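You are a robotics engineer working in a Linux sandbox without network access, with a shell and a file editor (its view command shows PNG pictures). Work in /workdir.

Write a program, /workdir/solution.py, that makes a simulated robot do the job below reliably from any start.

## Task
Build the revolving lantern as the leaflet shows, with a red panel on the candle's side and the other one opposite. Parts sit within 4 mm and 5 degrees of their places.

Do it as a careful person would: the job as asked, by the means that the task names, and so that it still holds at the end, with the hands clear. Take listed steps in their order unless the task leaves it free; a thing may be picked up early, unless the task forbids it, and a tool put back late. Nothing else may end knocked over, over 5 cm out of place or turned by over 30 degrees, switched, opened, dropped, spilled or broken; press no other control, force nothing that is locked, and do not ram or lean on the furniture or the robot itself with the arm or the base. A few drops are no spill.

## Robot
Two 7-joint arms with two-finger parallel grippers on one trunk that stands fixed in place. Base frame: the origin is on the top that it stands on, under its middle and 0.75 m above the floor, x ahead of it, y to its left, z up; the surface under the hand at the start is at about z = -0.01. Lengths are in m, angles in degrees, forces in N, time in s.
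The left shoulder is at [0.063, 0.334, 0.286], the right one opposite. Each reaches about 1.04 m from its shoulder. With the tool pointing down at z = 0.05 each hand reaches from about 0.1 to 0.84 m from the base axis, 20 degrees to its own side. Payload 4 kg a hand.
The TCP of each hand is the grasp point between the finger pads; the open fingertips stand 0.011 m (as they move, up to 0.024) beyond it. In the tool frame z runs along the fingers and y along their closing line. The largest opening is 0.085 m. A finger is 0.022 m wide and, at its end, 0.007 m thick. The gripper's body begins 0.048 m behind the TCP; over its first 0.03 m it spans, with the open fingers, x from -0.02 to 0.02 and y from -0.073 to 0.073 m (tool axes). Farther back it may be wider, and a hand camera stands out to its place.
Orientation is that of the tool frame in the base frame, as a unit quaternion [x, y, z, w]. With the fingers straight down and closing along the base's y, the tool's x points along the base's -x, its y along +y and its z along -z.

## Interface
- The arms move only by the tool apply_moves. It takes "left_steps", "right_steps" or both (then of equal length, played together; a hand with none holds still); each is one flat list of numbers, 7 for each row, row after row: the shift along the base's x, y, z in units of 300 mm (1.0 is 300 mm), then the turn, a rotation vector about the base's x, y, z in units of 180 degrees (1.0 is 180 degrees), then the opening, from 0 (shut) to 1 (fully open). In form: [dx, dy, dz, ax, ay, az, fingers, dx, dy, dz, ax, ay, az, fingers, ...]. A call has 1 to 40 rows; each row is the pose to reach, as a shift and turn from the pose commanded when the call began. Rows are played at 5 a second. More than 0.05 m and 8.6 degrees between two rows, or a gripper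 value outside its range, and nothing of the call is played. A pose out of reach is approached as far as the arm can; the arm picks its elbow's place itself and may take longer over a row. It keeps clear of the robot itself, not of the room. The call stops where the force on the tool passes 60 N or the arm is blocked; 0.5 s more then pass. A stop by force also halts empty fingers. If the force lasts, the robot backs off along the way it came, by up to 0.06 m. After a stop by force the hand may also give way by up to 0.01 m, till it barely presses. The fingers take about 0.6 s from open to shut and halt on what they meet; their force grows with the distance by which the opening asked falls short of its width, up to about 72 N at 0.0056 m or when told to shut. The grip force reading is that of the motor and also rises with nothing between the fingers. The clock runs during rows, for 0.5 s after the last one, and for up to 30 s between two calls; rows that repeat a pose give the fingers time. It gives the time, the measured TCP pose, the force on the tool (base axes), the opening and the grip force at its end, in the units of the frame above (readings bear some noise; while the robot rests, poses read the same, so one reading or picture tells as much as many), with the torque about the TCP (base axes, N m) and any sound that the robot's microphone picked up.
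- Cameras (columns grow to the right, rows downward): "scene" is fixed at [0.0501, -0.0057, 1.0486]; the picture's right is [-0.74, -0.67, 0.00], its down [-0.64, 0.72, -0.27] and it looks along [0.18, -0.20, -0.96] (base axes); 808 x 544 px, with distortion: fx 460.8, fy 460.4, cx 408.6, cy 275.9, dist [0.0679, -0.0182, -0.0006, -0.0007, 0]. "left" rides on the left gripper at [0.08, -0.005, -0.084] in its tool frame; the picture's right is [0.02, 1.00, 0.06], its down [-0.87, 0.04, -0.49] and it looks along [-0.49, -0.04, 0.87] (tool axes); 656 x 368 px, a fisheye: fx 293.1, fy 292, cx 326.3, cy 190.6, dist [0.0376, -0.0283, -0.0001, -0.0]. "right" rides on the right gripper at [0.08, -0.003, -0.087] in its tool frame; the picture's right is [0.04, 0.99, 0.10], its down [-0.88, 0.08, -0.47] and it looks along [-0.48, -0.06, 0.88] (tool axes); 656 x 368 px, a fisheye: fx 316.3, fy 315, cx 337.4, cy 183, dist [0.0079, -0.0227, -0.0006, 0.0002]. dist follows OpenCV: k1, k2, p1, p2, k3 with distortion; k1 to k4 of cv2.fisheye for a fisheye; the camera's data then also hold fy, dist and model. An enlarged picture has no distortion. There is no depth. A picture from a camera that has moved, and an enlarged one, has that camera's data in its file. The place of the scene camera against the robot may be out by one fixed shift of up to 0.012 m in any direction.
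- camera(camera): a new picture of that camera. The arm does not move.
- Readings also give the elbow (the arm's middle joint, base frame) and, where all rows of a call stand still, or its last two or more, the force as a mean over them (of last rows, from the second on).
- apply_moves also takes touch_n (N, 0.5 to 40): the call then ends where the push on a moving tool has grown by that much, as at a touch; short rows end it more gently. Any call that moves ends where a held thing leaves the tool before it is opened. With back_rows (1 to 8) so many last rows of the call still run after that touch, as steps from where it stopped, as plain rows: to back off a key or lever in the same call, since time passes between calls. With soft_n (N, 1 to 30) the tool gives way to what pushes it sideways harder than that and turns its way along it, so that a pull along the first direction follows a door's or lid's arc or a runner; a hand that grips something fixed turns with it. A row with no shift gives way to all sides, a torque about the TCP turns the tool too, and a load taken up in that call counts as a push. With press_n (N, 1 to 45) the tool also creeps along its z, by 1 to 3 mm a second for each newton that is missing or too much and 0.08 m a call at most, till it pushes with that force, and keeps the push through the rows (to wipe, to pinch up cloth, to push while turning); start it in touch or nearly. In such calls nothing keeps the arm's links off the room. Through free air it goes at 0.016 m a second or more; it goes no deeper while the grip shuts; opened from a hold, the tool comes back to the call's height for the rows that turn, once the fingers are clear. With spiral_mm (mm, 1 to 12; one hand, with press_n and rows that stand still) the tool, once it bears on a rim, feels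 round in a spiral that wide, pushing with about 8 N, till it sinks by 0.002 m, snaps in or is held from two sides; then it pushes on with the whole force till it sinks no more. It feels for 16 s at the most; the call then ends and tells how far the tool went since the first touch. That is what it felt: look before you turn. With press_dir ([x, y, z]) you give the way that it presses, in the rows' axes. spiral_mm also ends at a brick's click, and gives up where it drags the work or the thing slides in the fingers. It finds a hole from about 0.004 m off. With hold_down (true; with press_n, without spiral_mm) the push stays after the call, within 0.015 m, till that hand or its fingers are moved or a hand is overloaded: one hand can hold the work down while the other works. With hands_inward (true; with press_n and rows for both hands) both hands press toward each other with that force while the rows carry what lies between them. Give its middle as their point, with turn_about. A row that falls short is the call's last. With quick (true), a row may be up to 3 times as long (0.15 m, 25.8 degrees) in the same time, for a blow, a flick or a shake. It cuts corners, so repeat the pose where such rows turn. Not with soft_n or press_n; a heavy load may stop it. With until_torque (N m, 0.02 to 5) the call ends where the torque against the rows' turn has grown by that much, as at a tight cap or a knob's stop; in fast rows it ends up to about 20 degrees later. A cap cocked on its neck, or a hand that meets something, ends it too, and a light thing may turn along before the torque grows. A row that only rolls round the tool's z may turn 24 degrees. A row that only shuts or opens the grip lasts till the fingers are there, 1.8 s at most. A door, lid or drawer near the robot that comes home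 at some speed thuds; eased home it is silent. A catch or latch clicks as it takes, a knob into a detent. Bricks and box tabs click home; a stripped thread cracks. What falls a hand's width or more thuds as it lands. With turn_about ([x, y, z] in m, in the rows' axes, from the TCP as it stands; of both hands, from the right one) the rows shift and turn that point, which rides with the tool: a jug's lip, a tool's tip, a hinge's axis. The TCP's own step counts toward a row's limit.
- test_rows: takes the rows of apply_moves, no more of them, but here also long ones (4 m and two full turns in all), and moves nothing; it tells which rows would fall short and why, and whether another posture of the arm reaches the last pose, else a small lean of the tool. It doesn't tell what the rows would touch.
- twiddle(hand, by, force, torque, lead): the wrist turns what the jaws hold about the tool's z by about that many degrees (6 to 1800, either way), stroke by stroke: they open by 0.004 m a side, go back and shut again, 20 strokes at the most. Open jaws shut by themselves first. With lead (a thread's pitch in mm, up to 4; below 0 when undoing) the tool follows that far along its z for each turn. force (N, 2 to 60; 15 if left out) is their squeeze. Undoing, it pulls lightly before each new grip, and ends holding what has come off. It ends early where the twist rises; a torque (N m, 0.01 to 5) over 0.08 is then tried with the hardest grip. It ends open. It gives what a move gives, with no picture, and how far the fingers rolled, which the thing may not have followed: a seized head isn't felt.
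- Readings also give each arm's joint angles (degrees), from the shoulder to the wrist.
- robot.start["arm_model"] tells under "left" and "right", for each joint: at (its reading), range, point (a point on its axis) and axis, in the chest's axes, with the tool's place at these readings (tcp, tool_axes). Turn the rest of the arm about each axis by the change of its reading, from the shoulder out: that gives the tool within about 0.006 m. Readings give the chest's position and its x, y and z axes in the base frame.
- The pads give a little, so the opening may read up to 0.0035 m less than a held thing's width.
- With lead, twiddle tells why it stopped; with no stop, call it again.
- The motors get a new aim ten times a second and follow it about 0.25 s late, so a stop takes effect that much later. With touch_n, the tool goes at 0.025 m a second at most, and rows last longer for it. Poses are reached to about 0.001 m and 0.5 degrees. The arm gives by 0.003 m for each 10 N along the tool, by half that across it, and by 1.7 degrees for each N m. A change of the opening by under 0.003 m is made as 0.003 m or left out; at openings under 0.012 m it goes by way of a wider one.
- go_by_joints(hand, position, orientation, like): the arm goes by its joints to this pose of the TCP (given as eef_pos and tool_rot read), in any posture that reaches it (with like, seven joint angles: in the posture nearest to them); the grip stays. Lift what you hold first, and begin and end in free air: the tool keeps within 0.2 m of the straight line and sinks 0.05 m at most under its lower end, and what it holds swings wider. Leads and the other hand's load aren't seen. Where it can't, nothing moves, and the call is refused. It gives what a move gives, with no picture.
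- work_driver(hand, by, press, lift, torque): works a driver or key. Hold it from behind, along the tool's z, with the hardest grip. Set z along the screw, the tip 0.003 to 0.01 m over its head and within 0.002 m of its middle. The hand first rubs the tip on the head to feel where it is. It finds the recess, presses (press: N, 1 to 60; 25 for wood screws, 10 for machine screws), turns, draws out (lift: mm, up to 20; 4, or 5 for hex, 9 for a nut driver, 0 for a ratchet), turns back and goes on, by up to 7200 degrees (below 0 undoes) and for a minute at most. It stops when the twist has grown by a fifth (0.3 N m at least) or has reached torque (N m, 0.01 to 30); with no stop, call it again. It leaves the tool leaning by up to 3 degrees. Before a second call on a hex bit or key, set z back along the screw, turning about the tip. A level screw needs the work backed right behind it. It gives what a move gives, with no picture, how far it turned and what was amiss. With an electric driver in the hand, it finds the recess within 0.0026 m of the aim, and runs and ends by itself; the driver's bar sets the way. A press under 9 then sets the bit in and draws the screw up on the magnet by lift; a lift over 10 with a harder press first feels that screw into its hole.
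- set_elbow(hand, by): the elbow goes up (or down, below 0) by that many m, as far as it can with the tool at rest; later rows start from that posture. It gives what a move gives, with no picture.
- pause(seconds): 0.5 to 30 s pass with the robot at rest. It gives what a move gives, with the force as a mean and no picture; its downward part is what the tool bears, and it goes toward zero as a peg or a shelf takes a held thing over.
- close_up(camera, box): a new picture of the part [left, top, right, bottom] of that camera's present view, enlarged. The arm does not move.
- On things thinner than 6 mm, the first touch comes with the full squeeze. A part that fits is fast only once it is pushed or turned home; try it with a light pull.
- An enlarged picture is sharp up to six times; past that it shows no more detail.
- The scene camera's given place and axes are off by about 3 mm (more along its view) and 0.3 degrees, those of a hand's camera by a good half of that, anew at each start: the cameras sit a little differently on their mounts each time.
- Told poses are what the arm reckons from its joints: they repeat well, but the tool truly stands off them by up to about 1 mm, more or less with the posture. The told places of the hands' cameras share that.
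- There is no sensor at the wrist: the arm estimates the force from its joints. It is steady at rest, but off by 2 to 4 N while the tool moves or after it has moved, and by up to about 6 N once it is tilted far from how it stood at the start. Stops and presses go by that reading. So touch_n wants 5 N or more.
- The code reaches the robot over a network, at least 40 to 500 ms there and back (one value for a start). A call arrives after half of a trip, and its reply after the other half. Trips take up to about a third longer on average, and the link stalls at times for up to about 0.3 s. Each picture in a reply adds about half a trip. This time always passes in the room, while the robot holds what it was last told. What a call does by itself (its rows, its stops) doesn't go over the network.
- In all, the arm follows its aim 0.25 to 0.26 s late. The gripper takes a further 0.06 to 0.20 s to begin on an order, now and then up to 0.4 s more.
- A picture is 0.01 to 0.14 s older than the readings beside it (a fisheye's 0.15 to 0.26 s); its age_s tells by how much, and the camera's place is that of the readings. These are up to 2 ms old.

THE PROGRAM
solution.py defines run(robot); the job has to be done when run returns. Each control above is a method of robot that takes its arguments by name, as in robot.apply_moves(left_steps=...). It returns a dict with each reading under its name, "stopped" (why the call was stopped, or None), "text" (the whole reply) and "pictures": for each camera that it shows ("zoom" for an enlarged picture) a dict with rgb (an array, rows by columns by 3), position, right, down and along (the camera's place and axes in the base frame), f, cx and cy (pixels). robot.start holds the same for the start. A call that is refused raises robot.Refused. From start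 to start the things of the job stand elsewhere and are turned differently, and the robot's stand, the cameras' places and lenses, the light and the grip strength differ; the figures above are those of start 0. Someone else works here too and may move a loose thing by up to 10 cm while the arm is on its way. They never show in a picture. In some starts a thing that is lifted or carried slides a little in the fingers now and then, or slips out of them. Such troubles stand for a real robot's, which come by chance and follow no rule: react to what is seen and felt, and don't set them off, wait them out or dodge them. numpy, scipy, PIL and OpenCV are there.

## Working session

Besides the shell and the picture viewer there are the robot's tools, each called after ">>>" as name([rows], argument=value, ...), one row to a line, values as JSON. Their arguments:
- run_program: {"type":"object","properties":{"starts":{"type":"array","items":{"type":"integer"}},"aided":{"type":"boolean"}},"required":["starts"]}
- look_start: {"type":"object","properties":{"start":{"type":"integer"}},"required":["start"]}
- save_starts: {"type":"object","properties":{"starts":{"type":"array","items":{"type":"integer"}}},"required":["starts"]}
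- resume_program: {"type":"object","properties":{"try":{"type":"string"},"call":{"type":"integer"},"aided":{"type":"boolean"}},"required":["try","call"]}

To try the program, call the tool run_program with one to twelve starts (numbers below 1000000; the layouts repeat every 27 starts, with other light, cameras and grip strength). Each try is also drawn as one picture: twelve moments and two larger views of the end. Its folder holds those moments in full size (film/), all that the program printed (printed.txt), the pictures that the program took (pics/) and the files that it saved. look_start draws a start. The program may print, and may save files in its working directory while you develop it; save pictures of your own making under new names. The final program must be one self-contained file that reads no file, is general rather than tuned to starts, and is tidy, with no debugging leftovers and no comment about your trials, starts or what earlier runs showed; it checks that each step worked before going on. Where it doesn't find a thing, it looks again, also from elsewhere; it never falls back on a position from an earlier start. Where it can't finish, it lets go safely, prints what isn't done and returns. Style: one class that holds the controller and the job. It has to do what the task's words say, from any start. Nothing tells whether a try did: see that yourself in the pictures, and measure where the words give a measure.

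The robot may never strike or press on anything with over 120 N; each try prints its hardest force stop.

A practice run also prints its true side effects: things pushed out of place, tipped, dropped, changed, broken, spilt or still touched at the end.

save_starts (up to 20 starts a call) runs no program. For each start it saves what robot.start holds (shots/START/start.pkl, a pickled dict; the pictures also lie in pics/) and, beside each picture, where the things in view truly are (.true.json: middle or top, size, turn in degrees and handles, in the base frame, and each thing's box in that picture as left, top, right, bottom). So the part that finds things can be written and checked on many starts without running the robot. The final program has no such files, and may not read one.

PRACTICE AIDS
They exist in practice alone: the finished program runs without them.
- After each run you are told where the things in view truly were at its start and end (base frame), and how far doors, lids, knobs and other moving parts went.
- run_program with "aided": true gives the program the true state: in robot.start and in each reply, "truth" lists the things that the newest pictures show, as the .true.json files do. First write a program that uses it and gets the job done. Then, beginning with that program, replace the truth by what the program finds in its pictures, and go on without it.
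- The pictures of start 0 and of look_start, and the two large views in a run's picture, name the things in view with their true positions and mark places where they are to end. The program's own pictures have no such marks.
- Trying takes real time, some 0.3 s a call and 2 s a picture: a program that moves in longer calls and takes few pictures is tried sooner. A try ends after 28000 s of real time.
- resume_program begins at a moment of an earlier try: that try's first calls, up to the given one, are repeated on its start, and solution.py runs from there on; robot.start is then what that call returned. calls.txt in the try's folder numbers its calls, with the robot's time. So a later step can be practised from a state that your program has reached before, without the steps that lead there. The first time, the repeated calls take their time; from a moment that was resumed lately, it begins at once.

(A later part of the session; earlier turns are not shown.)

```bash
cd /workdir && cat dev/c_vision.py
```

```text
# ---------------------------------------------------------------- pictures

WORK_AREA = ((-0.2, 0.68), (-0.92, 0.8))


def camera_pose(picture):
    pose = shift(*picture["position"])
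    pose[:3, :3] = Rotation.from_matrix(np.c_[picture["right"], picture["down"], picture["along"]]).as_matrix()
    return pose


def fisheye_pixels(lens, camera, points):
    """About where the points lie in the whole picture of a hand's camera."""
    local = apply(inverse(camera), points)
    angle = np.arctan2(np.hypot(local[:, 0], local[:, 1]), local[:, 2])
    return unit(local[:, :2]) * angle[:, None] * lens["f"] + (lens["cx"], lens["cy"])


def make_view(picture, camera):
    """An undistorted picture with its camera's pose."""
    image = cv2.GaussianBlur(picture["rgb"].astype(np.float32), (0, 0), 0.9)
    return {"image": image, "camera": camera, "f": picture["f"],
            "centre": np.array([picture["cx"], picture["cy"]])}


def project(view, points):
    local = apply(inverse(view["camera"]), points)
    return local[..., :2] / np.maximum(local[..., 2:], MM) * view["f"] + view["centre"]


def in_frame(view, pixels, margin=3):
    return ((pixels > margin) & (pixels < np.array(view["image"].shape[1::-1]) - 1 - margin)).all(-1)


def hidden(points, eye, solids, shrink=0.15 * MM):
    """Which points the solids hide from the eye; all in one frame."""
    start = points[:, None] - solids[:, :3]
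    ray = (eye - points)[:, None] + 1e-12
    half = solids[:, 3:6] - shrink
    ends = np.stack([(-half - start) / ray, (half - start) / ray])
    enter, leave = ends.min(0).max(-1), ends.max(0).min(-1)
    a = (ray[..., :2] ** 2).sum(-1)
    b = (ray[..., :2] * start[..., :2]).sum(-1)
    root = np.sqrt(np.maximum(b * b - a * ((start[..., :2] ** 2).sum(-1) - half[:, 0] ** 2), 0))
    is_round = solids[:, 6] > 0
    enter = np.where(is_round, np.maximum(enter, (-b - root) / a), enter)
    leave = np.where(is_round, np.minimum(leave, (-b + root) / a), leave)
    return (np.maximum(enter, 0) < np.minimum(leave, 1)).any(1)


def in_sight(points, eye, bodies):
    """Which points none of the bodies hides from the eye."""
    seen = np.ones(len(points), bool)
    for solids, pose in bodies:
        back = inverse(pose)
        seen[seen] = ~hidden(apply(back, points[seen]), apply(back, eye), solids)
    return seen


def visible_edges(model, pose, eye, bodies=()):
    """Points and directions, in the base frame, of the model's edges and outlines as the eye sees them."""
    points, along, radius = model["edges"][:, :3], model["edges"][:, 3:6], model["edges"][:, 6:7]
    to_eye = apply(inverse(pose), eye) - points
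    to_eye -= (to_eye * along).sum(1, keepdims=True) * along
    sine = np.minimum(np.abs(radius) / np.linalg.norm(to_eye, axis=1, keepdims=True), 1)
    to_eye = unit(to_eye)
    points = points + np.abs(radius) * sine * to_eye + radius * np.sqrt(1 - sine ** 2) * np.cross(along, to_eye)
    points = apply(pose, points)
    seen = in_sight(points, eye, [(model["solids"], pose), *bodies])
    return points[seen], along[seen] @ pose[:3, :3].T


def edges_in_view(view, model, pose, bodies):
    """The visible edge points, with their pixels and their normals in the picture."""
    points, along = visible_edges(model, pose, view["camera"][:3, 3], [*view["fingers"], *bodies])
    pixels = project(view, points)
    tangent = project(view, points + 0.1 * MM * along) - pixels
    depth = apply(inverse(view["camera"]), points)[:, 2]
    keep = in_frame(view, pixels) & (np.linalg.norm(tangent, axis=1) * depth > 0.008 * MM * view["f"])
    return points[keep], pixels[keep], unit(tangent[keep])[:, ::-1] * (1, -1)


def rarity(normals):
    """Weights by which the few edges of a rare direction count against the many of a common one."""
    weights = (normals @ np.linalg.inv(normals.T @ normals / len(normals) + 0.06 * np.eye(2)) * normals).sum(1) ** 0.75
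    return weights / weights.sum()


def edge_maps(view, reach):
    """For eight directions, how near each pixel is to an edge of that direction: 1 on it, 0 at `reach` pixels."""
    if "edge_distance" not in view:
        dx = cv2.Sobel(view["image"], -1, 1, 0, scale=0.125)
        dy = cv2.Sobel(view["image"], -1, 0, 1, scale=0.125)
        xx, yy, xy = (dx * dx).sum(2), (dy * dy).sum(2), (dx * dy).sum(2)
        angle = 0.5 * np.arctan2(2 * xy, xx - yy)
        strength = np.sqrt(xx + yy)
        floor = max(2.0, 2.0 * np.percentile(strength, 40))
        crest = cv2.Canny((50 * strength * np.cos(angle)).astype(np.int16),
                          (50 * strength * np.sin(angle)).astype(np.int16),
                          50 * floor, 90 * floor, L2gradient=True) > 0
        view["edge_distance"] = np.stack([
            cv2.distanceTransform((~(crest & (np.abs(np.cos(angle - k * np.pi / 8)) > 0.94))).astype(np.uint8),
                                  cv2.DIST_L2, 3) for k in range(8)])
    return np.maximum(1 - view["edge_distance"] / reach, 0)


def slide(view, model, poses, bodies, radius, axes=((1, 0, 0), (0, 1, 0)), keep=3):
    """Shifts each pose over a grid along two axes; gives those whose edges lie best on the picture's."""
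    pixel = np.linalg.norm(apply(poses[0], bounds(model).mean(0)) - view["camera"][:3, 3]) / view["f"]
    pitch = np.clip(radius / 14, 1.5 * pixel, max(1.5 * pixel, 2.5 * MM))
    maps = edge_maps(view, 1.5 + 1.2 * pitch / pixel)
    ticks = pitch * np.arange(-np.ceil(radius / pitch), np.ceil(radius / pitch) + 1)
    offsets = np.array(list(itertools.product(ticks, ticks))) @ np.array(axes, float)
    found = []
    for pose in poses:
        points, _, normals = edges_in_view(view, model, pose, bodies)
        if len(points) < 10:
            continue
        some = np.searchsorted(np.cumsum(rarity(normals)), np.arange(0.0025, 1, 0.005))
        direction = np.rint(np.arctan2(normals[some, 1], normals[some, 0]) * 8 / np.pi).astype(int) % 8
        pixels = project(view, points[some] + offsets[:, None])
        inside = in_frame(view, pixels, 1)
        column, row = np.moveaxis(np.rint(pixels).astype(int) * inside[..., None], -1, 0)
        score = (maps[direction, row, column] * inside).mean(1).reshape(len(ticks), -1).astype(np.float32)
        for i in np.flatnonzero(score == cv2.dilate(score, np.ones((3, 3)))):
            found.append((score.flat[i], shift(*offsets[i]) @ pose))
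    return [pose for _, pose in sorted(found, key=lambda pair: -pair[0])[:keep]]


def edge_offsets(view, pixels, normals, reach):
    """For each edge point, the way along its normal to the likeliest edge of the picture, and a weight."""
    across = np.arange(-np.ceil(reach) - 2, np.ceil(reach) + 3)
    at = pixels[:, None] + across[:, None] * normals[:, None]
    profiles = np.stack([cv2.remap(view["image"], (at + aside * normals[:, None, ::-1] * (1, -1)).astype(np.float32),
                                   None, cv2.INTER_LINEAR, borderMode=cv2.BORDER_REPLICATE) for aside in (-1.5, 0, 1.5)])
    slope = np.linalg.norm((profiles[:, :, 2:] - profiles[:, :, :-2]).mean(0), axis=2) / 2
    before, here, after = slope[:, :-2], slope[:, 1:-1], slope[:, 2:]
    askew = np.linalg.norm(profiles[2] - profiles[0], axis=2)[:, 2:-2] / 3 / (here + 0.5)
    places = across[2:-2] + 0.5 * (after - before) / np.maximum(2 * here - before - after, 1e-6)
    crest = ((here >= before) & (here > after) & (here > 1.5)) * ramp(askew, 0.55, 0.3)
    merit = crest * np.sqrt(np.minimum(here, 25)) * np.exp(-1.5 * (across[2:-2] / reach) ** 2)
    best = np.arange(len(pixels)), merit.argmax(1)
    return np.where(crest[best], places[best], 0), crest[best] * ramp(here[best], 1.0, 5.0)


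def edge_equations(view, model, pose, bodies, reach):
    """A row for each edge point in view: how shift, turn and size move it, its offset, its weight and its rarity."""
    points, pixels, normals = edges_in_view(view, model, pose, bodies)
    if len(points) < 10:
        return np.zeros((0, 10))
    local = apply(inverse(view["camera"]), points)
    push = np.c_[normals, -(normals * local[:, :2]).sum(1) / local[:, 2]] @ view["camera"][:3, :3].T * view["f"] / local[:, 2:]
    arm = points - pose[:3, 3]
    return np.column_stack([push, np.cross(arm, push), (arm * push).sum(1), *edge_offsets(view, pixels, normals, reach),
                            rarity(normals) * len(points)])


def fit(views, model, pose, bodies, spread, expected=None, reach=5.0):
    """Fits the model's edges to those of the pictures, starting from `pose`.

    `spread` is how far shift (3), turn (3) and size (1) may be off the `expected` pose, as standard
    deviations or as a covariance; several pictures may also disagree a little about the place. Gives the
    pose, the size against the model's, and the share of edge points that lie on an edge of their picture.
    """
    expected = pose if expected is None else expected
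    spread = np.asarray(spread, float)
    size, share, asides = 1.0, 0.0, np.zeros((len(views), 3))
    covariance = block_diag(np.diag(spread ** 2) if spread.ndim == 1 else spread,
                            np.eye(asides.size) * (0.5 * MM) ** 2 * (len(views) > 1))
    stiffness = np.linalg.inv(covariance + 1e-12 * np.eye(len(covariance)))
    for span in (*np.geomspace(max(reach, 2.5), 2.5, 4), 2.0, 2.0):
        tables = [edge_equations(view, scaled(model, size), shift(*aside) @ pose, bodies, span)
                  for view, aside in zip(views, asides)]
        rows = np.vstack(tables)
        if not len(rows):
            return pose, size, 0.0
        jacobian, (offset, weight, worth) = np.c_[rows[:, :7], block_diag(*(table[:, :3] for table in tables))], rows[:, 7:].T
        drift = np.r_[step_between(expected, pose), np.log(size), asides.ravel()]
        step = np.zeros_like(drift)
        for width in np.geomspace(span / 2, max(span / 6, 0.5), 5):
            trust = 0.5 * weight / (1 + ((offset - jacobian @ step) / width) ** 2) ** 2
            step = np.linalg.solve(jacobian.T @ (trust[:, None] * jacobian) + stiffness,
                                   jacobian.T @ (trust * offset) - stiffness @ drift)
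        pose, size, asides = nudged(pose, step[:6]), size * np.exp(step[6]), asides + step[7:].reshape(-1, 3)
        share = np.average(np.minimum(2 * weight, 1) * ramp(np.abs(offset - jacobian @ step), 1.6, 0.6), weights=worth)
    return pose, size, share


def match(view, model, poses, bodies, spread, radius, axes=((1, 0, 0), (0, 1, 0))):
    """The best fit within `radius` of one of the poses; the first of them is the expected one."""
    starts = itertools.product([poses[0], *slide(view, model, poses, bodies, radius, axes)], (4, 12))
    return max((fit([view], model, start, bodies, spread, poses[0], reach) for start, reach in starts), key=lambda result: result[2])


def colour_maps(view):
    """How much each pixel looks like TABLE, WARM, RED, GOLD and WHITE."""
    if "colours" not in view:
        red, green, blue = np.moveaxis(view["image"] + 3, -1, 0)
        warmth = np.log(2 * red / (green + blue))
        warmth -= np.median(warmth[warmth <= max(-0.12, np.percentile(warmth, 20))])
        redness = (red - green) / np.maximum(red - np.minimum(green, blue), 1)
        lustre = red / cv2.medianBlur(np.minimum(red, 255).astype(np.uint8), 61)
        view["colours"] = [ramp(warmth, 0.26, 0.14), ramp(warmth, 0.25, 0.4),
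                           ramp(warmth, 0.35, 0.55) * ramp(redness, 0.53, 0.68),
                           ramp(warmth, 0.28, 0.42) * ramp(redness, 0.7, 0.55),
                           ramp(lustre, 1.15, 1.4) * ramp(np.minimum(green, blue) / red, 0.68, 0.78)]
    return view["colours"]


def colour_peaks(view, probes, poses, keep=3, pitch=4 * MM):
    """Shifts each pose over the work area; gives (score, pose) where the probes' colours match best."""
    cells = np.dstack(np.meshgrid(*(np.arange(low, high, pitch) for low, high in WORK_AREA), [0.0], indexing="ij"))
    best, chosen, levels = np.zeros(cells.shape[:2], np.float32), np.zeros(cells.shape[:2], int), {}
    for index, pose in enumerate(poses):
        sums = np.zeros((2, *best.shape), np.float32)
        steps = np.rint(apply(pose, probes[:, :3]) / pitch).astype(int)
        for (i, j, k), colour in zip(steps, probes[:, 3].astype(int)):
            if (k, colour) not in levels:
                pixels = project(view, cells + (0, 0, k * pitch)).astype(np.float32)
                levels[k, colour] = cv2.remap(colour_maps(view)[colour], pixels, None, cv2.INTER_LINEAR, borderValue=0.5)
            sums[min(colour, 1)] += np.roll(levels[k, colour], (-i, -j), (0, 1))
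        score = sums.prod(0) / np.bincount(probes[:, 3] != TABLE).prod()
        chosen[score > best] = index
        best = np.maximum(best, score)
    peaks = []
    for _ in range(keep):
        cell = np.unravel_index(cv2.blur(best, (3, 3)).argmax(), best.shape)
        peaks.append((best[cell], shift(*cells[cell]) @ poses[chosen[cell]]))
        best[np.linalg.norm(cells - cells[cell], axis=2) < 0.025] = 0
    return peaks


def strange_pixels(view, table, blocks, bodies):
    """How little each pixel looks like the bare top that it should show, and the height of that top.

    The tops are the table's and those of the blocks; where another body is expected, the height is 1.
    """
    def paint(corners, margin, label):
        corners = corners + margin * np.sign(corners - corners.mean(0)) * (1, 1, 0)
        if (apply(inverse(view["camera"]), corners)[:, 2] > 0).any():
            cv2.fillConvexPoly(labels, cv2.convexHull(np.clip(project(view, corners), -9999, 9999).astype(np.int32)), label)

    labels = np.ones(view["image"].shape[:2], np.uint8)
    for index, (solids, pose) in enumerate([*blocks, *bodies, *view["fingers"]]):
        for solid in solids:
            outline = circle(1, 0, pitch=0.4)[:, :2] if solid[6] else QUADRANTS
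            corners = apply(pose, solid[:3] + solid[3:6] * [(x, y, z) for x, y in outline for z in (-1, 1)])
            paint(corners, 2 * MM, 0)
            if index < len(blocks) and not solid[6]:
                paint(corners[1::2], -2 * MM, index + 2)
    colours, tint = colour_maps(view), np.log(view["image"] + 8)
    strange = np.maximum(1 - colours[TABLE], colours[WHITE])
    for top in (labels == label for label in np.unique(labels) if label > 1):
        usual = np.median(tint[top], axis=0)
        change, leeway = tint[top] - usual, 0.15 * np.ptp(usual) ** 2 + 0.03
        strange[top] = np.maximum(ramp(np.ptp(change, axis=1), leeway, 2 * leeway), ramp(np.abs(change.mean(1)), 0.25, 0.5))
    heights = np.array([1, table, *(table + solids[0, 2] + solids[0, 5] for solids, _ in blocks)], np.float32)
    return np.dstack([strange, heights[labels]])


def stray_poses(views, model, spot, blocks, bodies, random, keep=30, pitch=3 * MM):
    """Poses, near a spot on the table, in which the model best fills the space where the pictures show something strange."""
    origin = spot - (0.18, 0.18, pitch)
    cells = origin + pitch * np.stack(np.mgrid[:121, :121, :66], -1)
    evidence = np.zeros(cells.shape[:3], np.float32)
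    for view in views:
        pixels = project(view, cells).astype(np.float32).reshape(len(cells), -1, 2)
        strange, level = cv2.remap(strange_pixels(view, spot[2], blocks, bodies), pixels, None, cv2.INTER_NEAREST,
                                   borderValue=(0, 1)).reshape(*evidence.shape, 2).transpose(3, 0, 1, 2)
        evidence += (3 * strange - 2) * (cells[..., 2] > level) / len(views)
    evidence = np.pad(np.maximum(evidence, -0.3)[1:-1, 1:-1, 1:-1], 1, constant_values=-0.5)

    grid = bounds(model, 14)
    middle, half = grid.mean(0), np.ptp(grid, axis=0) / 2
    inside = grid[(np.abs(grid[:, None] - model["solids"][:, :3]) < 0.9 * model["solids"][:, 3:6]).all(2).any(1)]
    rim = np.insert(rectangle(1, 1, 0, pitch=0.4)[:, :2], half.argmin(), 0, axis=1) * (half + 7 * MM)
    probes = np.vstack([random.choice(inside, 50) - middle, rim])

    def merit(places, turns):
        index = np.rint((probes @ turns.inv().as_matrix() + (places - origin)[:, None]) / pitch).astype(int)
        values = evidence.flat[np.ravel_multi_index(index.T, evidence.shape, mode="clip")]
        return values[:50].mean(0) - 0.8 * np.maximum(values[50:], 0).mean(0)

    count, likely = 60000, np.maximum(evidence.ravel(), 1e-4).astype(float) ** 3
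    places = random.choice(cells.reshape(-1, 3), count, p=likely / likely.sum())
    turns = (Rotation.from_rotvec(random.normal(size=(count, 3)) * random.choice((0.03, 0.2, 0.7), (count, 1)))
             * Rotation.from_euler("xz", np.c_[random.choice((0, 90, 90), count), random.uniform(0, 360, count)] * DEG))
    for step in np.geomspace(6 * MM, 1.5 * MM, 30):
        best = np.argsort(-merit(places, turns))
        niches = np.rint(np.c_[places / 0.012, turns.as_matrix()[:, :, 2] / 0.35])[best]
        best = best[np.sort(np.unique(niches, axis=0, return_index=True)[1])[:300]]
        jitter = random.normal(size=(6 * len(best), 6)) * step
        jitter[:len(best)] = 0
        places = places[np.tile(best, 6)] + jitter[:, :3]
        turns = Rotation.from_rotvec(jitter[:, 3:] / half.max()) * turns[np.tile(best, 6)]
    return [nudged(np.eye(4), np.r_[place, spin]) @ shift(*-middle) for place, spin in zip(places[:keep], turns.as_rotvec())]


def standoffs(model, pose, table, bodies):
    """The model's edge points, how high each is over the table, and how far from anything."""
    points, radii = apply(pose, model["edges"][:, :3]), np.abs(model["edges"][:, 6]) * np.sin(lean(pose))
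    return points, points[:, 2] - table - radii, np.minimum(points[:, 2] - table, distances(points, bodies)) - radii


def unrest(model, pose, table, bodies):
    """How far a thing at this pose is from resting: 0 if it does, more if it floats, is sunk in or would tip."""
    points, heights, rooms = standoffs(model, pose, table, bodies)
    feet = cv2.convexHull((points[rooms < max(rooms.min(), 0) + 3 * MM, :2] / MM).astype(np.float32))
    overhang = -cv2.pointPolygonTest(feet, (points[:, :2].mean(0) / MM).tolist(), True) * MM
    return (ramp(rooms.min(), 3 * MM, 0.015) + ramp(heights.min(), -2 * MM, -0.01) + ramp((rooms < -2 * MM).mean(), 0.2, 0.7)
            + 0.25 * ramp(overhang, 2 * MM, 6 * MM))


def level_poses(model, pose, table, bodies):
    """The poses near this one in which the model stands or lies level on what is under it."""
    middle = bounds(model).mean(0)
    lying = turn("z", np.arctan2(pose[1, 2], pose[0, 2])) @ turn("y", np.pi / 2) @ turn("z", np.pi / 2)
    for attitude in (turn("z", heading(pose)), lying):
        level = shift(*apply(pose, middle)) @ shift(z=0.02) @ attitude @ shift(*-middle)
        for _ in range(6):
            level[2, 3] -= standoffs(model, level, table, bodies)[2].min()
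        yield level


def find_stray(views, model, spot, blocks, bodies, guesses=()):
    """Finds a thing that has fallen near a spot on the table: (how well it fits the pictures, its pose)."""
    random, middle, screens = np.random.default_rng(0), shift(*bounds(model).mean(0)), [*blocks, *bodies]
    poses, best = [*guesses, *stray_poses(views, model, spot, blocks, bodies, random)], (0.0, shift(*spot))
    for step in (3 * MM, 2 * MM, 0):
        starts = [(pose, False) for pose in poses]
        starts += [(level, True) for pose in poses for level in level_poses(model, pose, spot[2], blocks)]
        for start, is_level in starts:
            spread = [0.01, 0.01, 0.7 * MM, 0, 0, 0.2, 0] if is_level else [0.01] * 3 + [0.2] * 3 + [0]
            near = [body for body in screens if distances(apply(start, bounds(model)), [body]).min() < 0.08]
            pose, _, share = fit(views, model, start, near, spread, reach=random.uniform(5, 20))
            merit = share * (1 + 0.08 * is_level)
            if merit > best[0]:
                seen = sum(len(edges_in_view(view, model, pose, screens)[0]) for view in views)
                whole = sum(len(visible_edges(model, pose, view["camera"][:3, 3])[0]) for view in views)
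                merit = merit * min(1, 0.3 + seen / whole) - 0.3 * unrest(model, pose, spot[2], screens)
                best = max(best, (merit, pose), key=lambda pair: pair[0])
        poses = [nudged(best[1] @ middle @ turn(axis, angle * DEG), random.normal(size=6) * step * (1, 1, 1, 12, 12, 12))
                 @ inverse(middle) for axis, angle in (("z", 0), ("x", 180), ("z", 30), ("z", -30), ("y", 180), ("y", 90)) * 3]
    return best
```

```bash
cd /workdir && cat dev/d_arm.py; sed -n 1,300p dev/e_job.py
```

```text
# ---------------------------------------------------------------- the arms

SIDES = {"left": 1, "right": -1}
SHOULDERS = {hand: np.array([0.06, 0.33 * side, 0.286]) for hand, side in SIDES.items()}
UPPER_ARM, FOREARM, WRIST = 0.4208, 0.3144, 0.3095
JOINT_SIGNS = {"left": np.array([-1, 1, 1, 1, 1, 1, 1]), "right": np.array([1, 1, -1, 1, -1, 1, -1])}
JOINT_RANGE = np.array([(-175, -126, -175, 12, -175, -117, -175), (175, 126, 175, 145, 175, 117, 175)]) * DEG
FULL_OPENING, SCOOP_OPENING = 0.085, 0.034
DOWN = turn("y", np.pi)
SIGHT_LINE = turn("y", -15 * DEG)       # in the tool frame, the middle of what the fingers leave free to see

# The arms' columns and the camera mast; the back of the table, where the leaflet leans; and past its near edge.
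STAND = (make_solids(*(cylinder(radius, low, 340, 60, y) for y in (330, -330) for radius, low in ((58, 0), (74, 220))),
                     cylinder(49, -15, 30), cylinder(40, 30, 80), box(115, 31, 78, 115, -41),
                     box(85, 30, 115, 300, -70), box(185, 35, 115, 1000, -220)), np.eye(4))
BACK = (make_solids(*(box(300, 900, 0, top, 700 + 0.7 * top) for top in range(60, 301, 40))), np.eye(4))
OFF_TABLE = (make_solids(*(box(150, 100, -30, -15, -205, y) for y in range(-800, 801, 200))), np.eye(4))


def posture(hand, tool):
    """The joint angles for a tool pose, with the elbow straight up."""
    wrist = tool[:3, 3] - WRIST * tool[:3, 2] - SHOULDERS[hand]
    span = np.linalg.norm(wrist)
    bend = np.arccos(np.clip((span ** 2 - UPPER_ARM ** 2 - FOREARM ** 2) / (2 * UPPER_ARM * FOREARM), -1, 1))
    swing = np.arctan2(wrist[1], wrist[0])
    stoop = np.arccos(wrist[2] / span) - np.arctan2(FOREARM * np.sin(bend), UPPER_ARM + FOREARM * np.cos(bend))
    rest = (turn("z", swing) @ turn("y", stoop + bend)).T @ tool @ turn("z", np.pi)
    return np.array([swing, stoop, 0, bend, np.arctan2(rest[1, 2], rest[0, 2]), lean(rest),
                     np.arctan2(rest[2, 1], -rest[2, 0])])


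def joint_readings(hand, tool):
    """The posture for a tool pose as the robot tells it."""
    return posture(hand, tool) * JOINT_SIGNS[hand] / DEG


def links(hand, joints):
    """The poses of elbow, wrist and tool for these joint angles."""
    turns = [turn(axis, angle) for axis, angle in zip("zyzyzyz", joints)]
    elbow = shift(*SHOULDERS[hand]) @ turns[0] @ turns[1] @ turns[2] @ shift(z=UPPER_ARM)
    wrist = elbow @ turns[3] @ shift(z=FOREARM)
    return elbow, wrist, wrist @ turns[4] @ turns[5] @ turns[6] @ turn("z", np.pi) @ shift(z=WRIST)


def strain(hand, tool):
    """0 for a pose that the arm takes with ease, more near the ends of its joints, infinite out of reach."""
    joints = posture(hand, tool)
    margin = np.minimum(joints - JOINT_RANGE[0], JOINT_RANGE[1] - joints)
    return np.inf if margin.min() < 2.5 * DEG else (ramp(margin, np.array([40, 20, 20, 14, 40, 14, 40]) * DEG, 0) ** 2).sum()


def joint_path(hand, start, end, count):
    """The poses that the tool passes when the arm goes by its joints."""
    return [links(hand, joints)[2] for joints in np.linspace(posture(hand, start), posture(hand, end), count)]


def level_paths(hand, start, end):
    """Ways across, as close poses, on which the tool turns about the vertical and tilts no more than it has to."""
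    way = (end - start)[:3, 3]
    least = np.angle(complex(*end[:2, 1]) / complex(*start[:2, 1]))
    for spin, bow in itertools.product((least, least - np.copysign(2 * np.pi, least)), (0, 0.07, 0.14, -0.07)):
        tilt = step_between(start, turn("z", -spin) @ end)[3:]
        count = max((np.linalg.norm(way) + 2 * abs(bow)) / 0.025, (abs(spin) + np.linalg.norm(tilt)) / (5 * DEG))
        path = [nudged(nudged(start, np.r_[bow * np.sin(np.pi * part), 0, 0, part * tilt]), part * np.r_[way, 0, 0, spin])
                for part in np.linspace(0, 1, int(count) + 2)]
        jumps = np.diff([posture(hand, pose) for pose in path], axis=0)
        if np.abs(jumps).max() < 16 * DEG and np.isfinite(sum(strain(hand, pose) for pose in path[1:-1])):
            yield path


def fingertips(opening):
    """How far the fingertips stand beyond the TCP."""
    return (24 - 13 * (opening / FULL_OPENING) ** 2.3) * MM


def finger_solids(opening):
    """What the fingers hide from the hand's camera, in the tool frame."""
    half, tip = opening / 2 / MM, fingertips(opening) / MM
    return make_solids(
        *(box(11.5, 4, tip - 38, tip, y=side * (half + 4)) for side in (1, -1)),
        *(box(8, 4, tip - 38, tip - 5, y=side * (half + 10)) for side in (1, -1)),
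        *(box(19, 22, tip - 90, tip - 36, y=side * (half + 22)) for side in (1, -1)))


def arm_balls(hand, tool, opening):
    """Balls (x, y, z, radius) that stand for the gripper and its arm."""
    half, tip = opening / 2 / MM, fingertips(opening) / MM
    finger = [(x, half + 4, tip - 3.5 - 7.5 * k, 4) for x in (-7.5, 0, 7.5) for k in range(5)]
    finger += [(0, half + 7, tip - z, 6.5) for z in (14, 23, 32)] + [(60, 22, -156, 28)]
    finger += [(x, y, z, 7) for x in (-13, 0, 13) for y, z in np.linspace((half + 8, tip - 45), (13, -70), 5)]
    finger += [(x, y, z, 12) for x in (-7, 7) for y, z in
               (*np.linspace((half + 16, tip - 47), (49 + 0.28 * half, -64), 4), (46, -82))]
    body = [(81, 0, -101, 23), (-45, 0, -104, 21), *((0, 0, -z, 44) for z in range(115, 320, 40))]
    balls = np.vstack([finger, np.array(finger) * (1, -1, 1, 1), body]) * MM
    elbow, wrist, _ = links(hand, posture(hand, tool))
    limbs = np.vstack([np.linspace(wrist[:3, 3], elbow[:3, 3], 7), np.linspace(elbow[:3, 3], SHOULDERS[hand], 9)[1:6]])
    return np.vstack([np.c_[apply(tool, balls[:, :3]), balls[:, 3]], np.c_[limbs, np.full(len(limbs), 0.058)]])


def clearance(balls, bodies):
    """The least distance between the balls and the bodies; below 0 where they overlap."""
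    return (distances(balls[:, :3], bodies) - balls[:, 3]).min()


def gap(balls, others):
    """The room between the balls of two arms, less a margin that grows with their size."""
    return (np.linalg.norm(balls[:, None, :3] - others[:, :3], axis=2) - 1.15 * (balls[:, 3:] + others[:, 3])).min()


def backed_off(tool, part, distance):
    """Where the tool comes from: straight above a part that is upright, else from along its own axis."""
    return shift(z=distance) @ tool if upright(part) else tool @ shift(z=-distance)


def pressing(yaw, tilt):
    """The tool pose in which the shut fingers bear on the origin from above."""
    return turn("z", yaw) @ DOWN @ turn("y", tilt) @ shift(np.sign(tilt) * 9 * MM, 0, 1.5 * MM - fingertips(0))


def grips(kind, size, standing):
    """The tool poses, in a part's frame, in which it can be held, each with a cost.

    The tool may lean about the fingers' closing line, which brings near and far places into reach,
    and lets it stand up a part that lies.
    """
    handling = HANDLING[kind]
    for tilt in np.array([0, 12, -12, 24, -24, 36, -36, 46, -46, 54, -54] if standing else [36, -36, 46, -46, 56, -56]) * DEG:
        aside = (10 if standing else -3) * MM * np.sin(tilt)
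        height = handling.pad_end * size + 11 * MM * abs(np.sin(tilt)) - aside * np.sin(tilt)
        grip = shift(z=height) @ DOWN @ turn("y", tilt) @ shift(aside, 0, -fingertips(handling.width * size))
        cost = 3 * (tilt - 7 * DEG) ** 2
        yield cost, grip
        if kind == "panel" and tilt:
            yield cost + 1, shift(np.sign(tilt) * 17 * MM) @ grip
        if kind == "crown":
            yield from ((cost, turn("z", yaw * DEG) @ grip) for yaw in (30, 60))


def side_grips(kind, size):
    """The tool poses, in a part's frame, that take it by its lower half and leave its top to the other hand."""
    width, heights = SIDE_HOLDS[kind]
    for height, side in itertools.product(heights, (1, -1)):
        across = shift(z=height * MM * size) @ turn("y", side * np.pi / 2)
        tips = shift(z=-fingertips(width * MM * size))
        if kind == "panel":
            for tilt in np.array([0, 20, 35, 50]) * DEG:
                yield tilt, across @ shift(z=-43 * MM * size) @ turn("y", side * tilt) @ shift(z=4 * MM) @ tips
            continue
        for tilt, short in itertools.product(np.array([0, 12, -12, 24, -24]) * DEG, (2.5, 5)):
            depth = (width / 2 * size - short - 11 * abs(np.sin(tilt))) * MM
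            if depth > 1.5 * MM:
                yield 8 * tilt ** 2 + 0.6 * short, across @ turn("y", tilt) @ shift(z=depth) @ tips


def scoops(size):
    """The ways to get a pad under a raised edge of a panel that lies with its y up, and to tip it up about the edge across.

    Gives, in the panel's frame, the tool's pose under the edge, the tipped panel's pose, and the grip on it.
    """
    half_x, half_y, half_z = np.ptp(bounds(MODELS["panel"]), axis=0) / 2 * size
    for edge, along, roll, angle, depth in itertools.product((0, 90, -90), range(-36, 37, 12), (0, 180), (20, 30, 40, 50), (10, 16)):
        half = half_x if edge else half_z
        near = shift(z=half_z) @ turn("y", edge * DEG) @ shift(along * MM, 0, -half)
        grip, tip = shift(z=depth * MM - fingertips(0)) @ turn("z", roll * DEG), turn("x", angle * DEG)
        under = near @ shift(y=-half_y) @ tip @ shift(y=SCOOP_OPENING / 2 - 1.5 * MM) @ grip
        tipped = near @ shift(z=2 * half + 0.012 * np.sin(angle * DEG)) @ tip @ shift(z=-2 * half) @ inverse(near)
        yield (angle / 40) ** 2 + 30 / depth, under, tipped, near @ grip


# ---------------------------------------------------------------- the job

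FREE_AIR = 0.2          # over the table, above every part
SURVEY = ((0.23, 0.42), (0.23, 0.14), (0.23, -0.14), (0.23, -0.42))
SECOND_SURVEY = tuple((x, y) for y in (-0.66, -0.4, -0.13, 0.13, 0.4, 0.62) for x in (0.1, 0.4))
ROLLS = range(0, 360, 30)
PECKS = ((0, 0), (0.8, 0), (-0.8, 0), (0, 0.7), (0, -0.7), (1.6, 0), (-1.6, 0),      # mm beside a seat
         (1, 0.8), (-1, 0.8), (-1, -0.8), (1, -0.8), (2.5, 0), (-2.5, 0), (0, 1.6), (0, -1.6),
         (3.6, 0), (-3.6, 0), (5, 0), (-5, 0))
PLAY = 0.016            # how much wider than a part the fingers open for it
BLOCKED = 10            # the risk of a path that runs into something
GOOD_SHARE = 0.45       # of a model's edge points, for a thing to count as seen


def feasible(options):
    """Of the options, which begin with their cost, those that can be done, the cheapest first."""
    return sorted((option for option in options if np.isfinite(option[0])), key=lambda option: option[0])


def cheapest(options, trouble):
    """What follows the cost in the cheapest option."""
    if not feasible(options):
        raise RuntimeError(trouble)
    return feasible(options)[0][1:]


def kind_of(name):
    """Things that are alike bear a number: "post 3" is a post, and "red panel 1" a panel."""
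    return name.split()[-2] if name[-1].isdigit() else name


class LanternBuilder:
    """Controls the two arms and builds the lantern.

    `things` tells for each name its kind, its holder (None for the table, a hand, or another
    thing) and its pose in that holder's frame; a lost part is left out. A step that did not work raises RuntimeError.
    """

    def __init__(self, robot):
        self.robot = robot
        self.readings = dict(robot.start)
        self.aim = {hand: self.tool(hand) for hand in HANDS}
        self.opening = {hand: FULL_OPENING for hand in HANDS}
        self.lens = {hand: robot.start["pictures"][hand] for hand in HANDS}
        self.told_mount = {hand: inverse(self.aim[hand]) @ camera_pose(self.lens[hand]) for hand in HANDS}
        self.mount = dict(self.told_mount)
        self.rest = {hand: shift(0.28, 0.62 * side, 0.36) @ turn("z", np.pi) @ DOWN for hand, side in SIDES.items()}
        self.size = 1.0
        self.table = -0.006
        self.things = {}
        self.homes = {}
        self.last_seen = {}
        self.sorted_racks = set()
        self.steady_hand = None
        self.random = np.random.default_rng(0)
        self.variety = 0

    # ---- what is known

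    def tool(self, hand):
        pose = shift(*self.readings[f"{hand}_eef_pos"])
        pose[:3, :3] = Rotation.from_quat(self.readings[f"{hand}_tool_rot"]).as_matrix()
        return pose

    def width(self, hand):
        return max(self.readings[f"{hand}_gripper_width"], 0.0)

    def note(self, name, holder, pose, side_width=None):
        """`side_width` is the gripped width of a part that is not held by its top."""
        self.things[name] = SimpleNamespace(kind=kind_of(name), holder=holder, pose=pose, first_pose=pose, side_width=side_width)

    def lose(self, name, trouble):
        self.last_seen[name] = self.where(name)
        del self.things[name]
        raise RuntimeError(trouble)

    def held_by(self, holder):
        return [name for name, thing in self.things.items() if thing.holder == holder]

    def where(self, name):
        if name is None or name in HANDS:
            return self.aim.get(name, np.eye(4))
        return self.where(self.things[name].holder) @ self.things[name].pose

    def home(self, name):
        """Where a part stood at first; in a rack, wherever that rack is now."""
        return self.where(self.homes[name].holder) @ self.homes[name].pose

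    def model(self, kind):
        return scaled(MODELS[kind], self.size)

    def whole(self, name):
        """The model of a thing with all that stands in it; what stands loosely in a rack only hides the rack's edges."""
        own = model = self.model(kind_of(name))
        parts = [(part.kind, part.pose) for part in map(self.things.get, self.held_by(name))]
        if name not in self.sorted_racks:
            parts += [(name.split()[0], seat) for seat in self.rack_seats(name)]
        for kind, pose in parts:
            model = joined(model, self.model(kind), pose)
        return model if name == "base" else {**model, "edges": own["edges"]}

    def seat(self, x, y, z, yaw=0.0):
        """A pose given in the models' millimetres, turned about the holder's middle."""
        return turn("z", yaw) @ shift(*np.array([x, y, z]) * MM * self.size)

    def bodies(self, *but):
        """The solids of all things but the named ones and what these hold."""
        return [(self.model(thing.kind)["solids"], self.where(name)) for name, thing in self.things.items()
                if name not in but and thing.holder not in but]

    def load(self, hand, count=2):
        """The corners of what the hand holds, or more points of it, in the tool frame."""
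        return np.vstack([np.zeros((0, 3)), *(apply(self.things[name].pose, bounds(self.whole(name), count))
                                              for name in self.held_by(hand))])

    # ---- planning

    def way_out(self, tool, load, *but):
        """The poses that lift fingers and load into free air: straight up, and then away from an arm's column if one is near."""
        lowest = apply(tool, np.vstack([load, (0, 0, fingertips(0))]))[:, 2].min()
        free = shift(z=max(0.0, self.table + FREE_AIR - lowest)) @ tool
        away = min(((tool[:3, 3] - shoulder) * (1, 1, 0) for shoulder in SHOULDERS.values()), key=np.linalg.norm)
        if np.linalg.norm(away) > 0.145:
            return [free]
        heights = np.arange(self.table + FREE_AIR, self.table, -0.01)
        bodies = [(solids + (0, 0, 0, 0.11, 0.11, 0, 0), pose) for solids, pose in self.bodies(*HANDS, *but)]
        top = next((z for z in heights if clearance(np.array([[*tool[:2, 3], z, 0.02]]), bodies) < 0), self.table + 0.02)
        return [shift(z=max(0.0, top - lowest)) @ tool, shift(*(0.15 * unit(away) - away)) @ free]

    def raised(self, hand, tool):
        return self.way_out(tool, self.load(hand))[-1]

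    def obstacles(self, *but):
        return [*self.bodies(*but), STAND, (np.array([box(2, 2, -1, 0)]), shift(z=self.table))]

    def free_hands(self):
        return [hand for hand in HANDS if hand != self.steady_hand]

    def cost(self, hand, tools, opening, obstacles, other_arm=None):
        """How awkward these tool poses are for the arm, give or take `variety`; infinite if it can't take one of them."""
        total, other = sum(strain(hand, tool) for tool in tools), OTHER[hand]
        if np.isinf(total):
            return total
        if other_arm is None:
            other_arm = arm_balls(other, (self.aim if other == self.steady_hand else self.rest)[other], self.width(other))
        for tool in tools:
            balls = arm_balls(hand, tool, opening)
            room = min(clearance(balls, obstacles), gap(balls, other_arm))
            if room < 0:
                return np.inf
            total += 8 * ramp(room, 0.025, 0) ** 2 + 30 * max(0.0, -clearance(balls, [BACK]))
        return total / len(tools) + self.variety * self.random.random()

    def best_turn(self, hand, name, pose, grip, side_width=None):
        """Of the turns in which a part at this pose looks the same, the easiest for this grip: (cost, turn)."""
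        kind, obstacles, options = kind_of(name), self.obstacles(name), []
        corners, width = bounds(self.model(kind)), side_width or self.top_width(name)
        for angle in np.linspace(0, 2 * np.pi, HANDLING[kind].symmetry, endpoint=False):
            low = pose @ turn("z", angle) @ grip
            hover = backed_off(low, pose, 0.035)
            cost = self.cost(hand, [low, hover, *self.way_out(hover, apply(inverse(grip), corners), name)], width + PLAY, obstacles)
            if np.isfinite(cost):
                unseen = 1 - in_sight(apply(pose, corners), (hover @ self.mount[hand])[:3, 3], obstacles).mean()
                way = np.abs(posture(hand, low) - posture(hand, self.aim[hand])).max()
                cost += 0.2 * self.cost(hand, [low], width, obstacles) + 4 * unseen ** 3 + 0.06 * way + 10 * low[2, 1] ** 2
            options.append((cost, angle))
        cost, angle = min(options)
        return cost, turn("z", angle)

    def top_width(self, name):
        return HANDLING[kind_of(name)].width * self.size

    def plan_grips(self, name, goal):
        """The ways to take a part by its top and set it down at the goal, the easiest first: (cost, hand, grip)."""
        pose, plans = self.where(name), []
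        standing = lean(pose) < 60 * DEG or self.things[name].holder
        for hand, (cost, grip) in itertools.product(self.free_hands(), grips(kind_of(name), self.size, standing)):
            taking, spin = self.best_turn(hand, name, pose, grip)
            if np.isfinite(taking):
                with self.keeping_steady(None):
                    plans.append((cost + taking + self.best_turn(hand, name, goal, grip)[0], hand, spin @ grip))
        return feasible(plans)

    def plan_side_grips(self, name):
        """The ways to take a part from the side, the easiest first: (cost, hand, grip, width)."""
        kind, plans = kind_of(name), []
        width = SIDE_HOLDS[kind][0] * MM * self.size
        for hand, (cost, grip) in itertools.product(HANDS, side_grips(kind, self.size)):
            taking, spin = self.best_turn(hand, name, self.where(name), grip, width)
            plans.append((cost + taking, hand, spin @ grip, width))
        return feasible(plans)

    def plan_scoops(self, name):
        """The ways to get a pad under a panel that lies aslant on something, the easiest first: (cost, hand, scoop)."""
        pose, obstacles, plans = self.where(name), self.obstacles(name), []
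        for hand, (cost, under, tipped, grip) in itertools.product(HANDS, scoops(self.size)):
            tools = [pose @ under, pose @ under @ shift(z=-0.04), pose @ tipped @ grip, shift(z=0.2) @ pose @ tipped @ grip]
            plans.append((cost + self.cost(hand, tools, SCOOP_OPENING, obstacles) + grip[2, 0], hand, under, tipped, grip))
        return feasible(plans)

    # ---- moving

    def play(self, hand, steps, **options):
        """Plays rows of shifts (m) and turns (rad); gives why the call was stopped, if it was."""
        steps = np.array(steps, float)
        rows = np.c_[steps[:, :3] / 0.3, steps[:, 3:] / np.pi, np.full(len(steps), self.opening[hand] / FULL_OPENING)]
        self.readings.update(self.robot.apply_moves(**{f"{hand}_steps": rows.ravel().tolist()}, **options))
        return self.readings["stopped"]

    def is_at(self, hand, pose):
        miss = step_between(pose, self.tool(hand))
        return np.linalg.norm(miss[:3]) < 5 * MM and np.linalg.norm(miss[3:]) < 2 * DEG

    def move(self, hand, goal, stride=0.03, **options):
        """Goes straight to a pose; tells whether it got there."""
        start = self.aim[hand]
        step = step_between(start, goal)
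        length, angle = np.linalg.norm(step[:3]), np.linalg.norm(step[3:])
        if length < 0.1 * MM and angle < 0.05 * DEG:
            return True
        count = min(40, int(np.ceil(max(length / stride, angle / (6 * DEG)))))
        stopped = self.play(hand, np.outer(np.arange(1, count + 1) / count, step), **options)
        way = (self.tool(hand)[:3, 3] - start[:3, 3]) @ step[:3] / max(length, MM) ** 2 if stopped else 1
        reached = nudged(start, step * np.clip(way, 0, 1))
        self.aim[hand] = reached if self.is_at(hand, reached) else self.tool(hand)
        return not stopped and self.is_at(hand, goal)

    def feel_down(self, hand, goal, stride=4 * MM):
        """Sinks toward a pose until something is met; gives the way that is left."""
        direction = unit((goal - self.aim[hand])[:3, 3])
        self.move(hand, goal, stride, touch_n=8)
        return (goal - self.tool(hand))[:3, 3] @ direction

    def set_fingers(self, hand, opening):
        if opening != self.opening[hand]:
            self.opening[hand] = opening
            self.play(hand, np.zeros((3, 6)))

    def check_load(self, hand):
        for name in self.held_by(hand):
            width = self.things[name].side_width or self.top_width(name)
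            if not max(MM, width - 4 * MM) < self.width(hand) < width + 2.5 * MM:
                self.lose(name, f"the {name} slipped out of the {hand} hand")

    def check_arrival(self, hand, arrived):
        self.check_load(hand)
        if not arrived:
            raise RuntimeError(f"the {hand} hand did not get where it was sent")

    def go(self, hand, goal, stride=0.03):
        """A straight move that has to arrive, with its load."""
        self.check_arrival(hand, self.move(hand, goal, stride))

    def go_by_joints(self, hand, goal):
        self.readings.update(self.robot.go_by_joints(
            hand=hand, position=goal[:3, 3].tolist(), orientation=Rotation.from_matrix(goal[:3, :3]).as_quat().tolist(),
            like=joint_readings(hand, goal).tolist()))
        self.aim[hand] = goal if self.is_at(hand, goal) else self.tool(hand)
        self.check_arrival(hand, self.is_at(hand, goal))

    def follow(self, hand, path):
        """Goes through close poses, with the load. Rows let the elbow wander, so it is brought back up on the way."""
        for first in range(1, len(path), 7):
            leg = path[first:first + 7]
            stopped = self.play(hand, [step_between(self.aim[hand], pose) for pose in leg])
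            arrived = not stopped and self.is_at(hand, leg[-1])
            self.aim[hand] = leg[-1] if arrived else self.tool(hand)
            self.check_arrival(hand, arrived)
            if np.abs(joint_readings(hand, leg[-1]) - self.readings[f"{hand}_joint angles"]).max() > 15:
                with suppress(self.robot.Refused):
                    self.go_by_joints(hand, leg[-1])

    def swing(self, hand, goal):
        """Goes to a pose by the joints; where that call is refused, goes the same way in rows."""
        try:
            self.go_by_joints(hand, goal)
        except self.robot.Refused:
            turning = np.abs(posture(hand, goal) - posture(hand, self.aim[hand])).sum()
            self.follow(hand, joint_path(hand, self.aim[hand], goal, int(turning / (3 * DEG)) + 2))

    def risk(self, hand, path):
        """How near the arm and its load come to anything on a path: 0 far from it, over BLOCKED where they run into it."""
        other_arm = arm_balls(OTHER[hand], self.aim[OTHER[hand]], self.width(OTHER[hand]))
        load, bodies, rooms = self.load(hand, 5), [STAND, *self.bodies(hand)], []
        for tool in (path[0], path[-1], *path[1:-1:1 + len(path) // 36]):
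            balls = np.vstack([arm_balls(hand, tool, self.width(hand)), np.c_[apply(tool, load), np.full(len(load), 0.01)]])
            rooms.append(min(clearance(balls, bodies), gap(balls, other_arm), 0.02 + 0.3 * clearance(balls, [BACK])))
        nearness = np.maximum(1 - np.array(rooms) / min(0.04, 0.01 + max(0, min(rooms[:2]))), 0) ** 2
        return nearness.max() - nearness[:2].max() + BLOCKED * (min(rooms) < min(0, *rooms[:2]) - MM)

    def detour(self, hand, start, end):
        """A safe way by the joints, found by shifting the poses at which the arm halts: (risk, halts)."""
        best = (self.risk(hand, joint_path(hand, start, end, 30)), [])
        for trial in range(200):
            if best[0] < 0.1 + 0.004 * trial:
                break
            count = 1 + (trial % 3 == 2)
            halts = best[1] if len(best[1]) == count and trial % 2 else joint_path(hand, start, end, count + 2)[1:-1]
            halts = [self.raised(hand, nudged(pose, self.random.normal((0.02, 0, 0.02, 0, 0, 0), (0.07, 0.07, 0.05, 0.2, 0.2, 0.3))))
                     for pose in halts]
```

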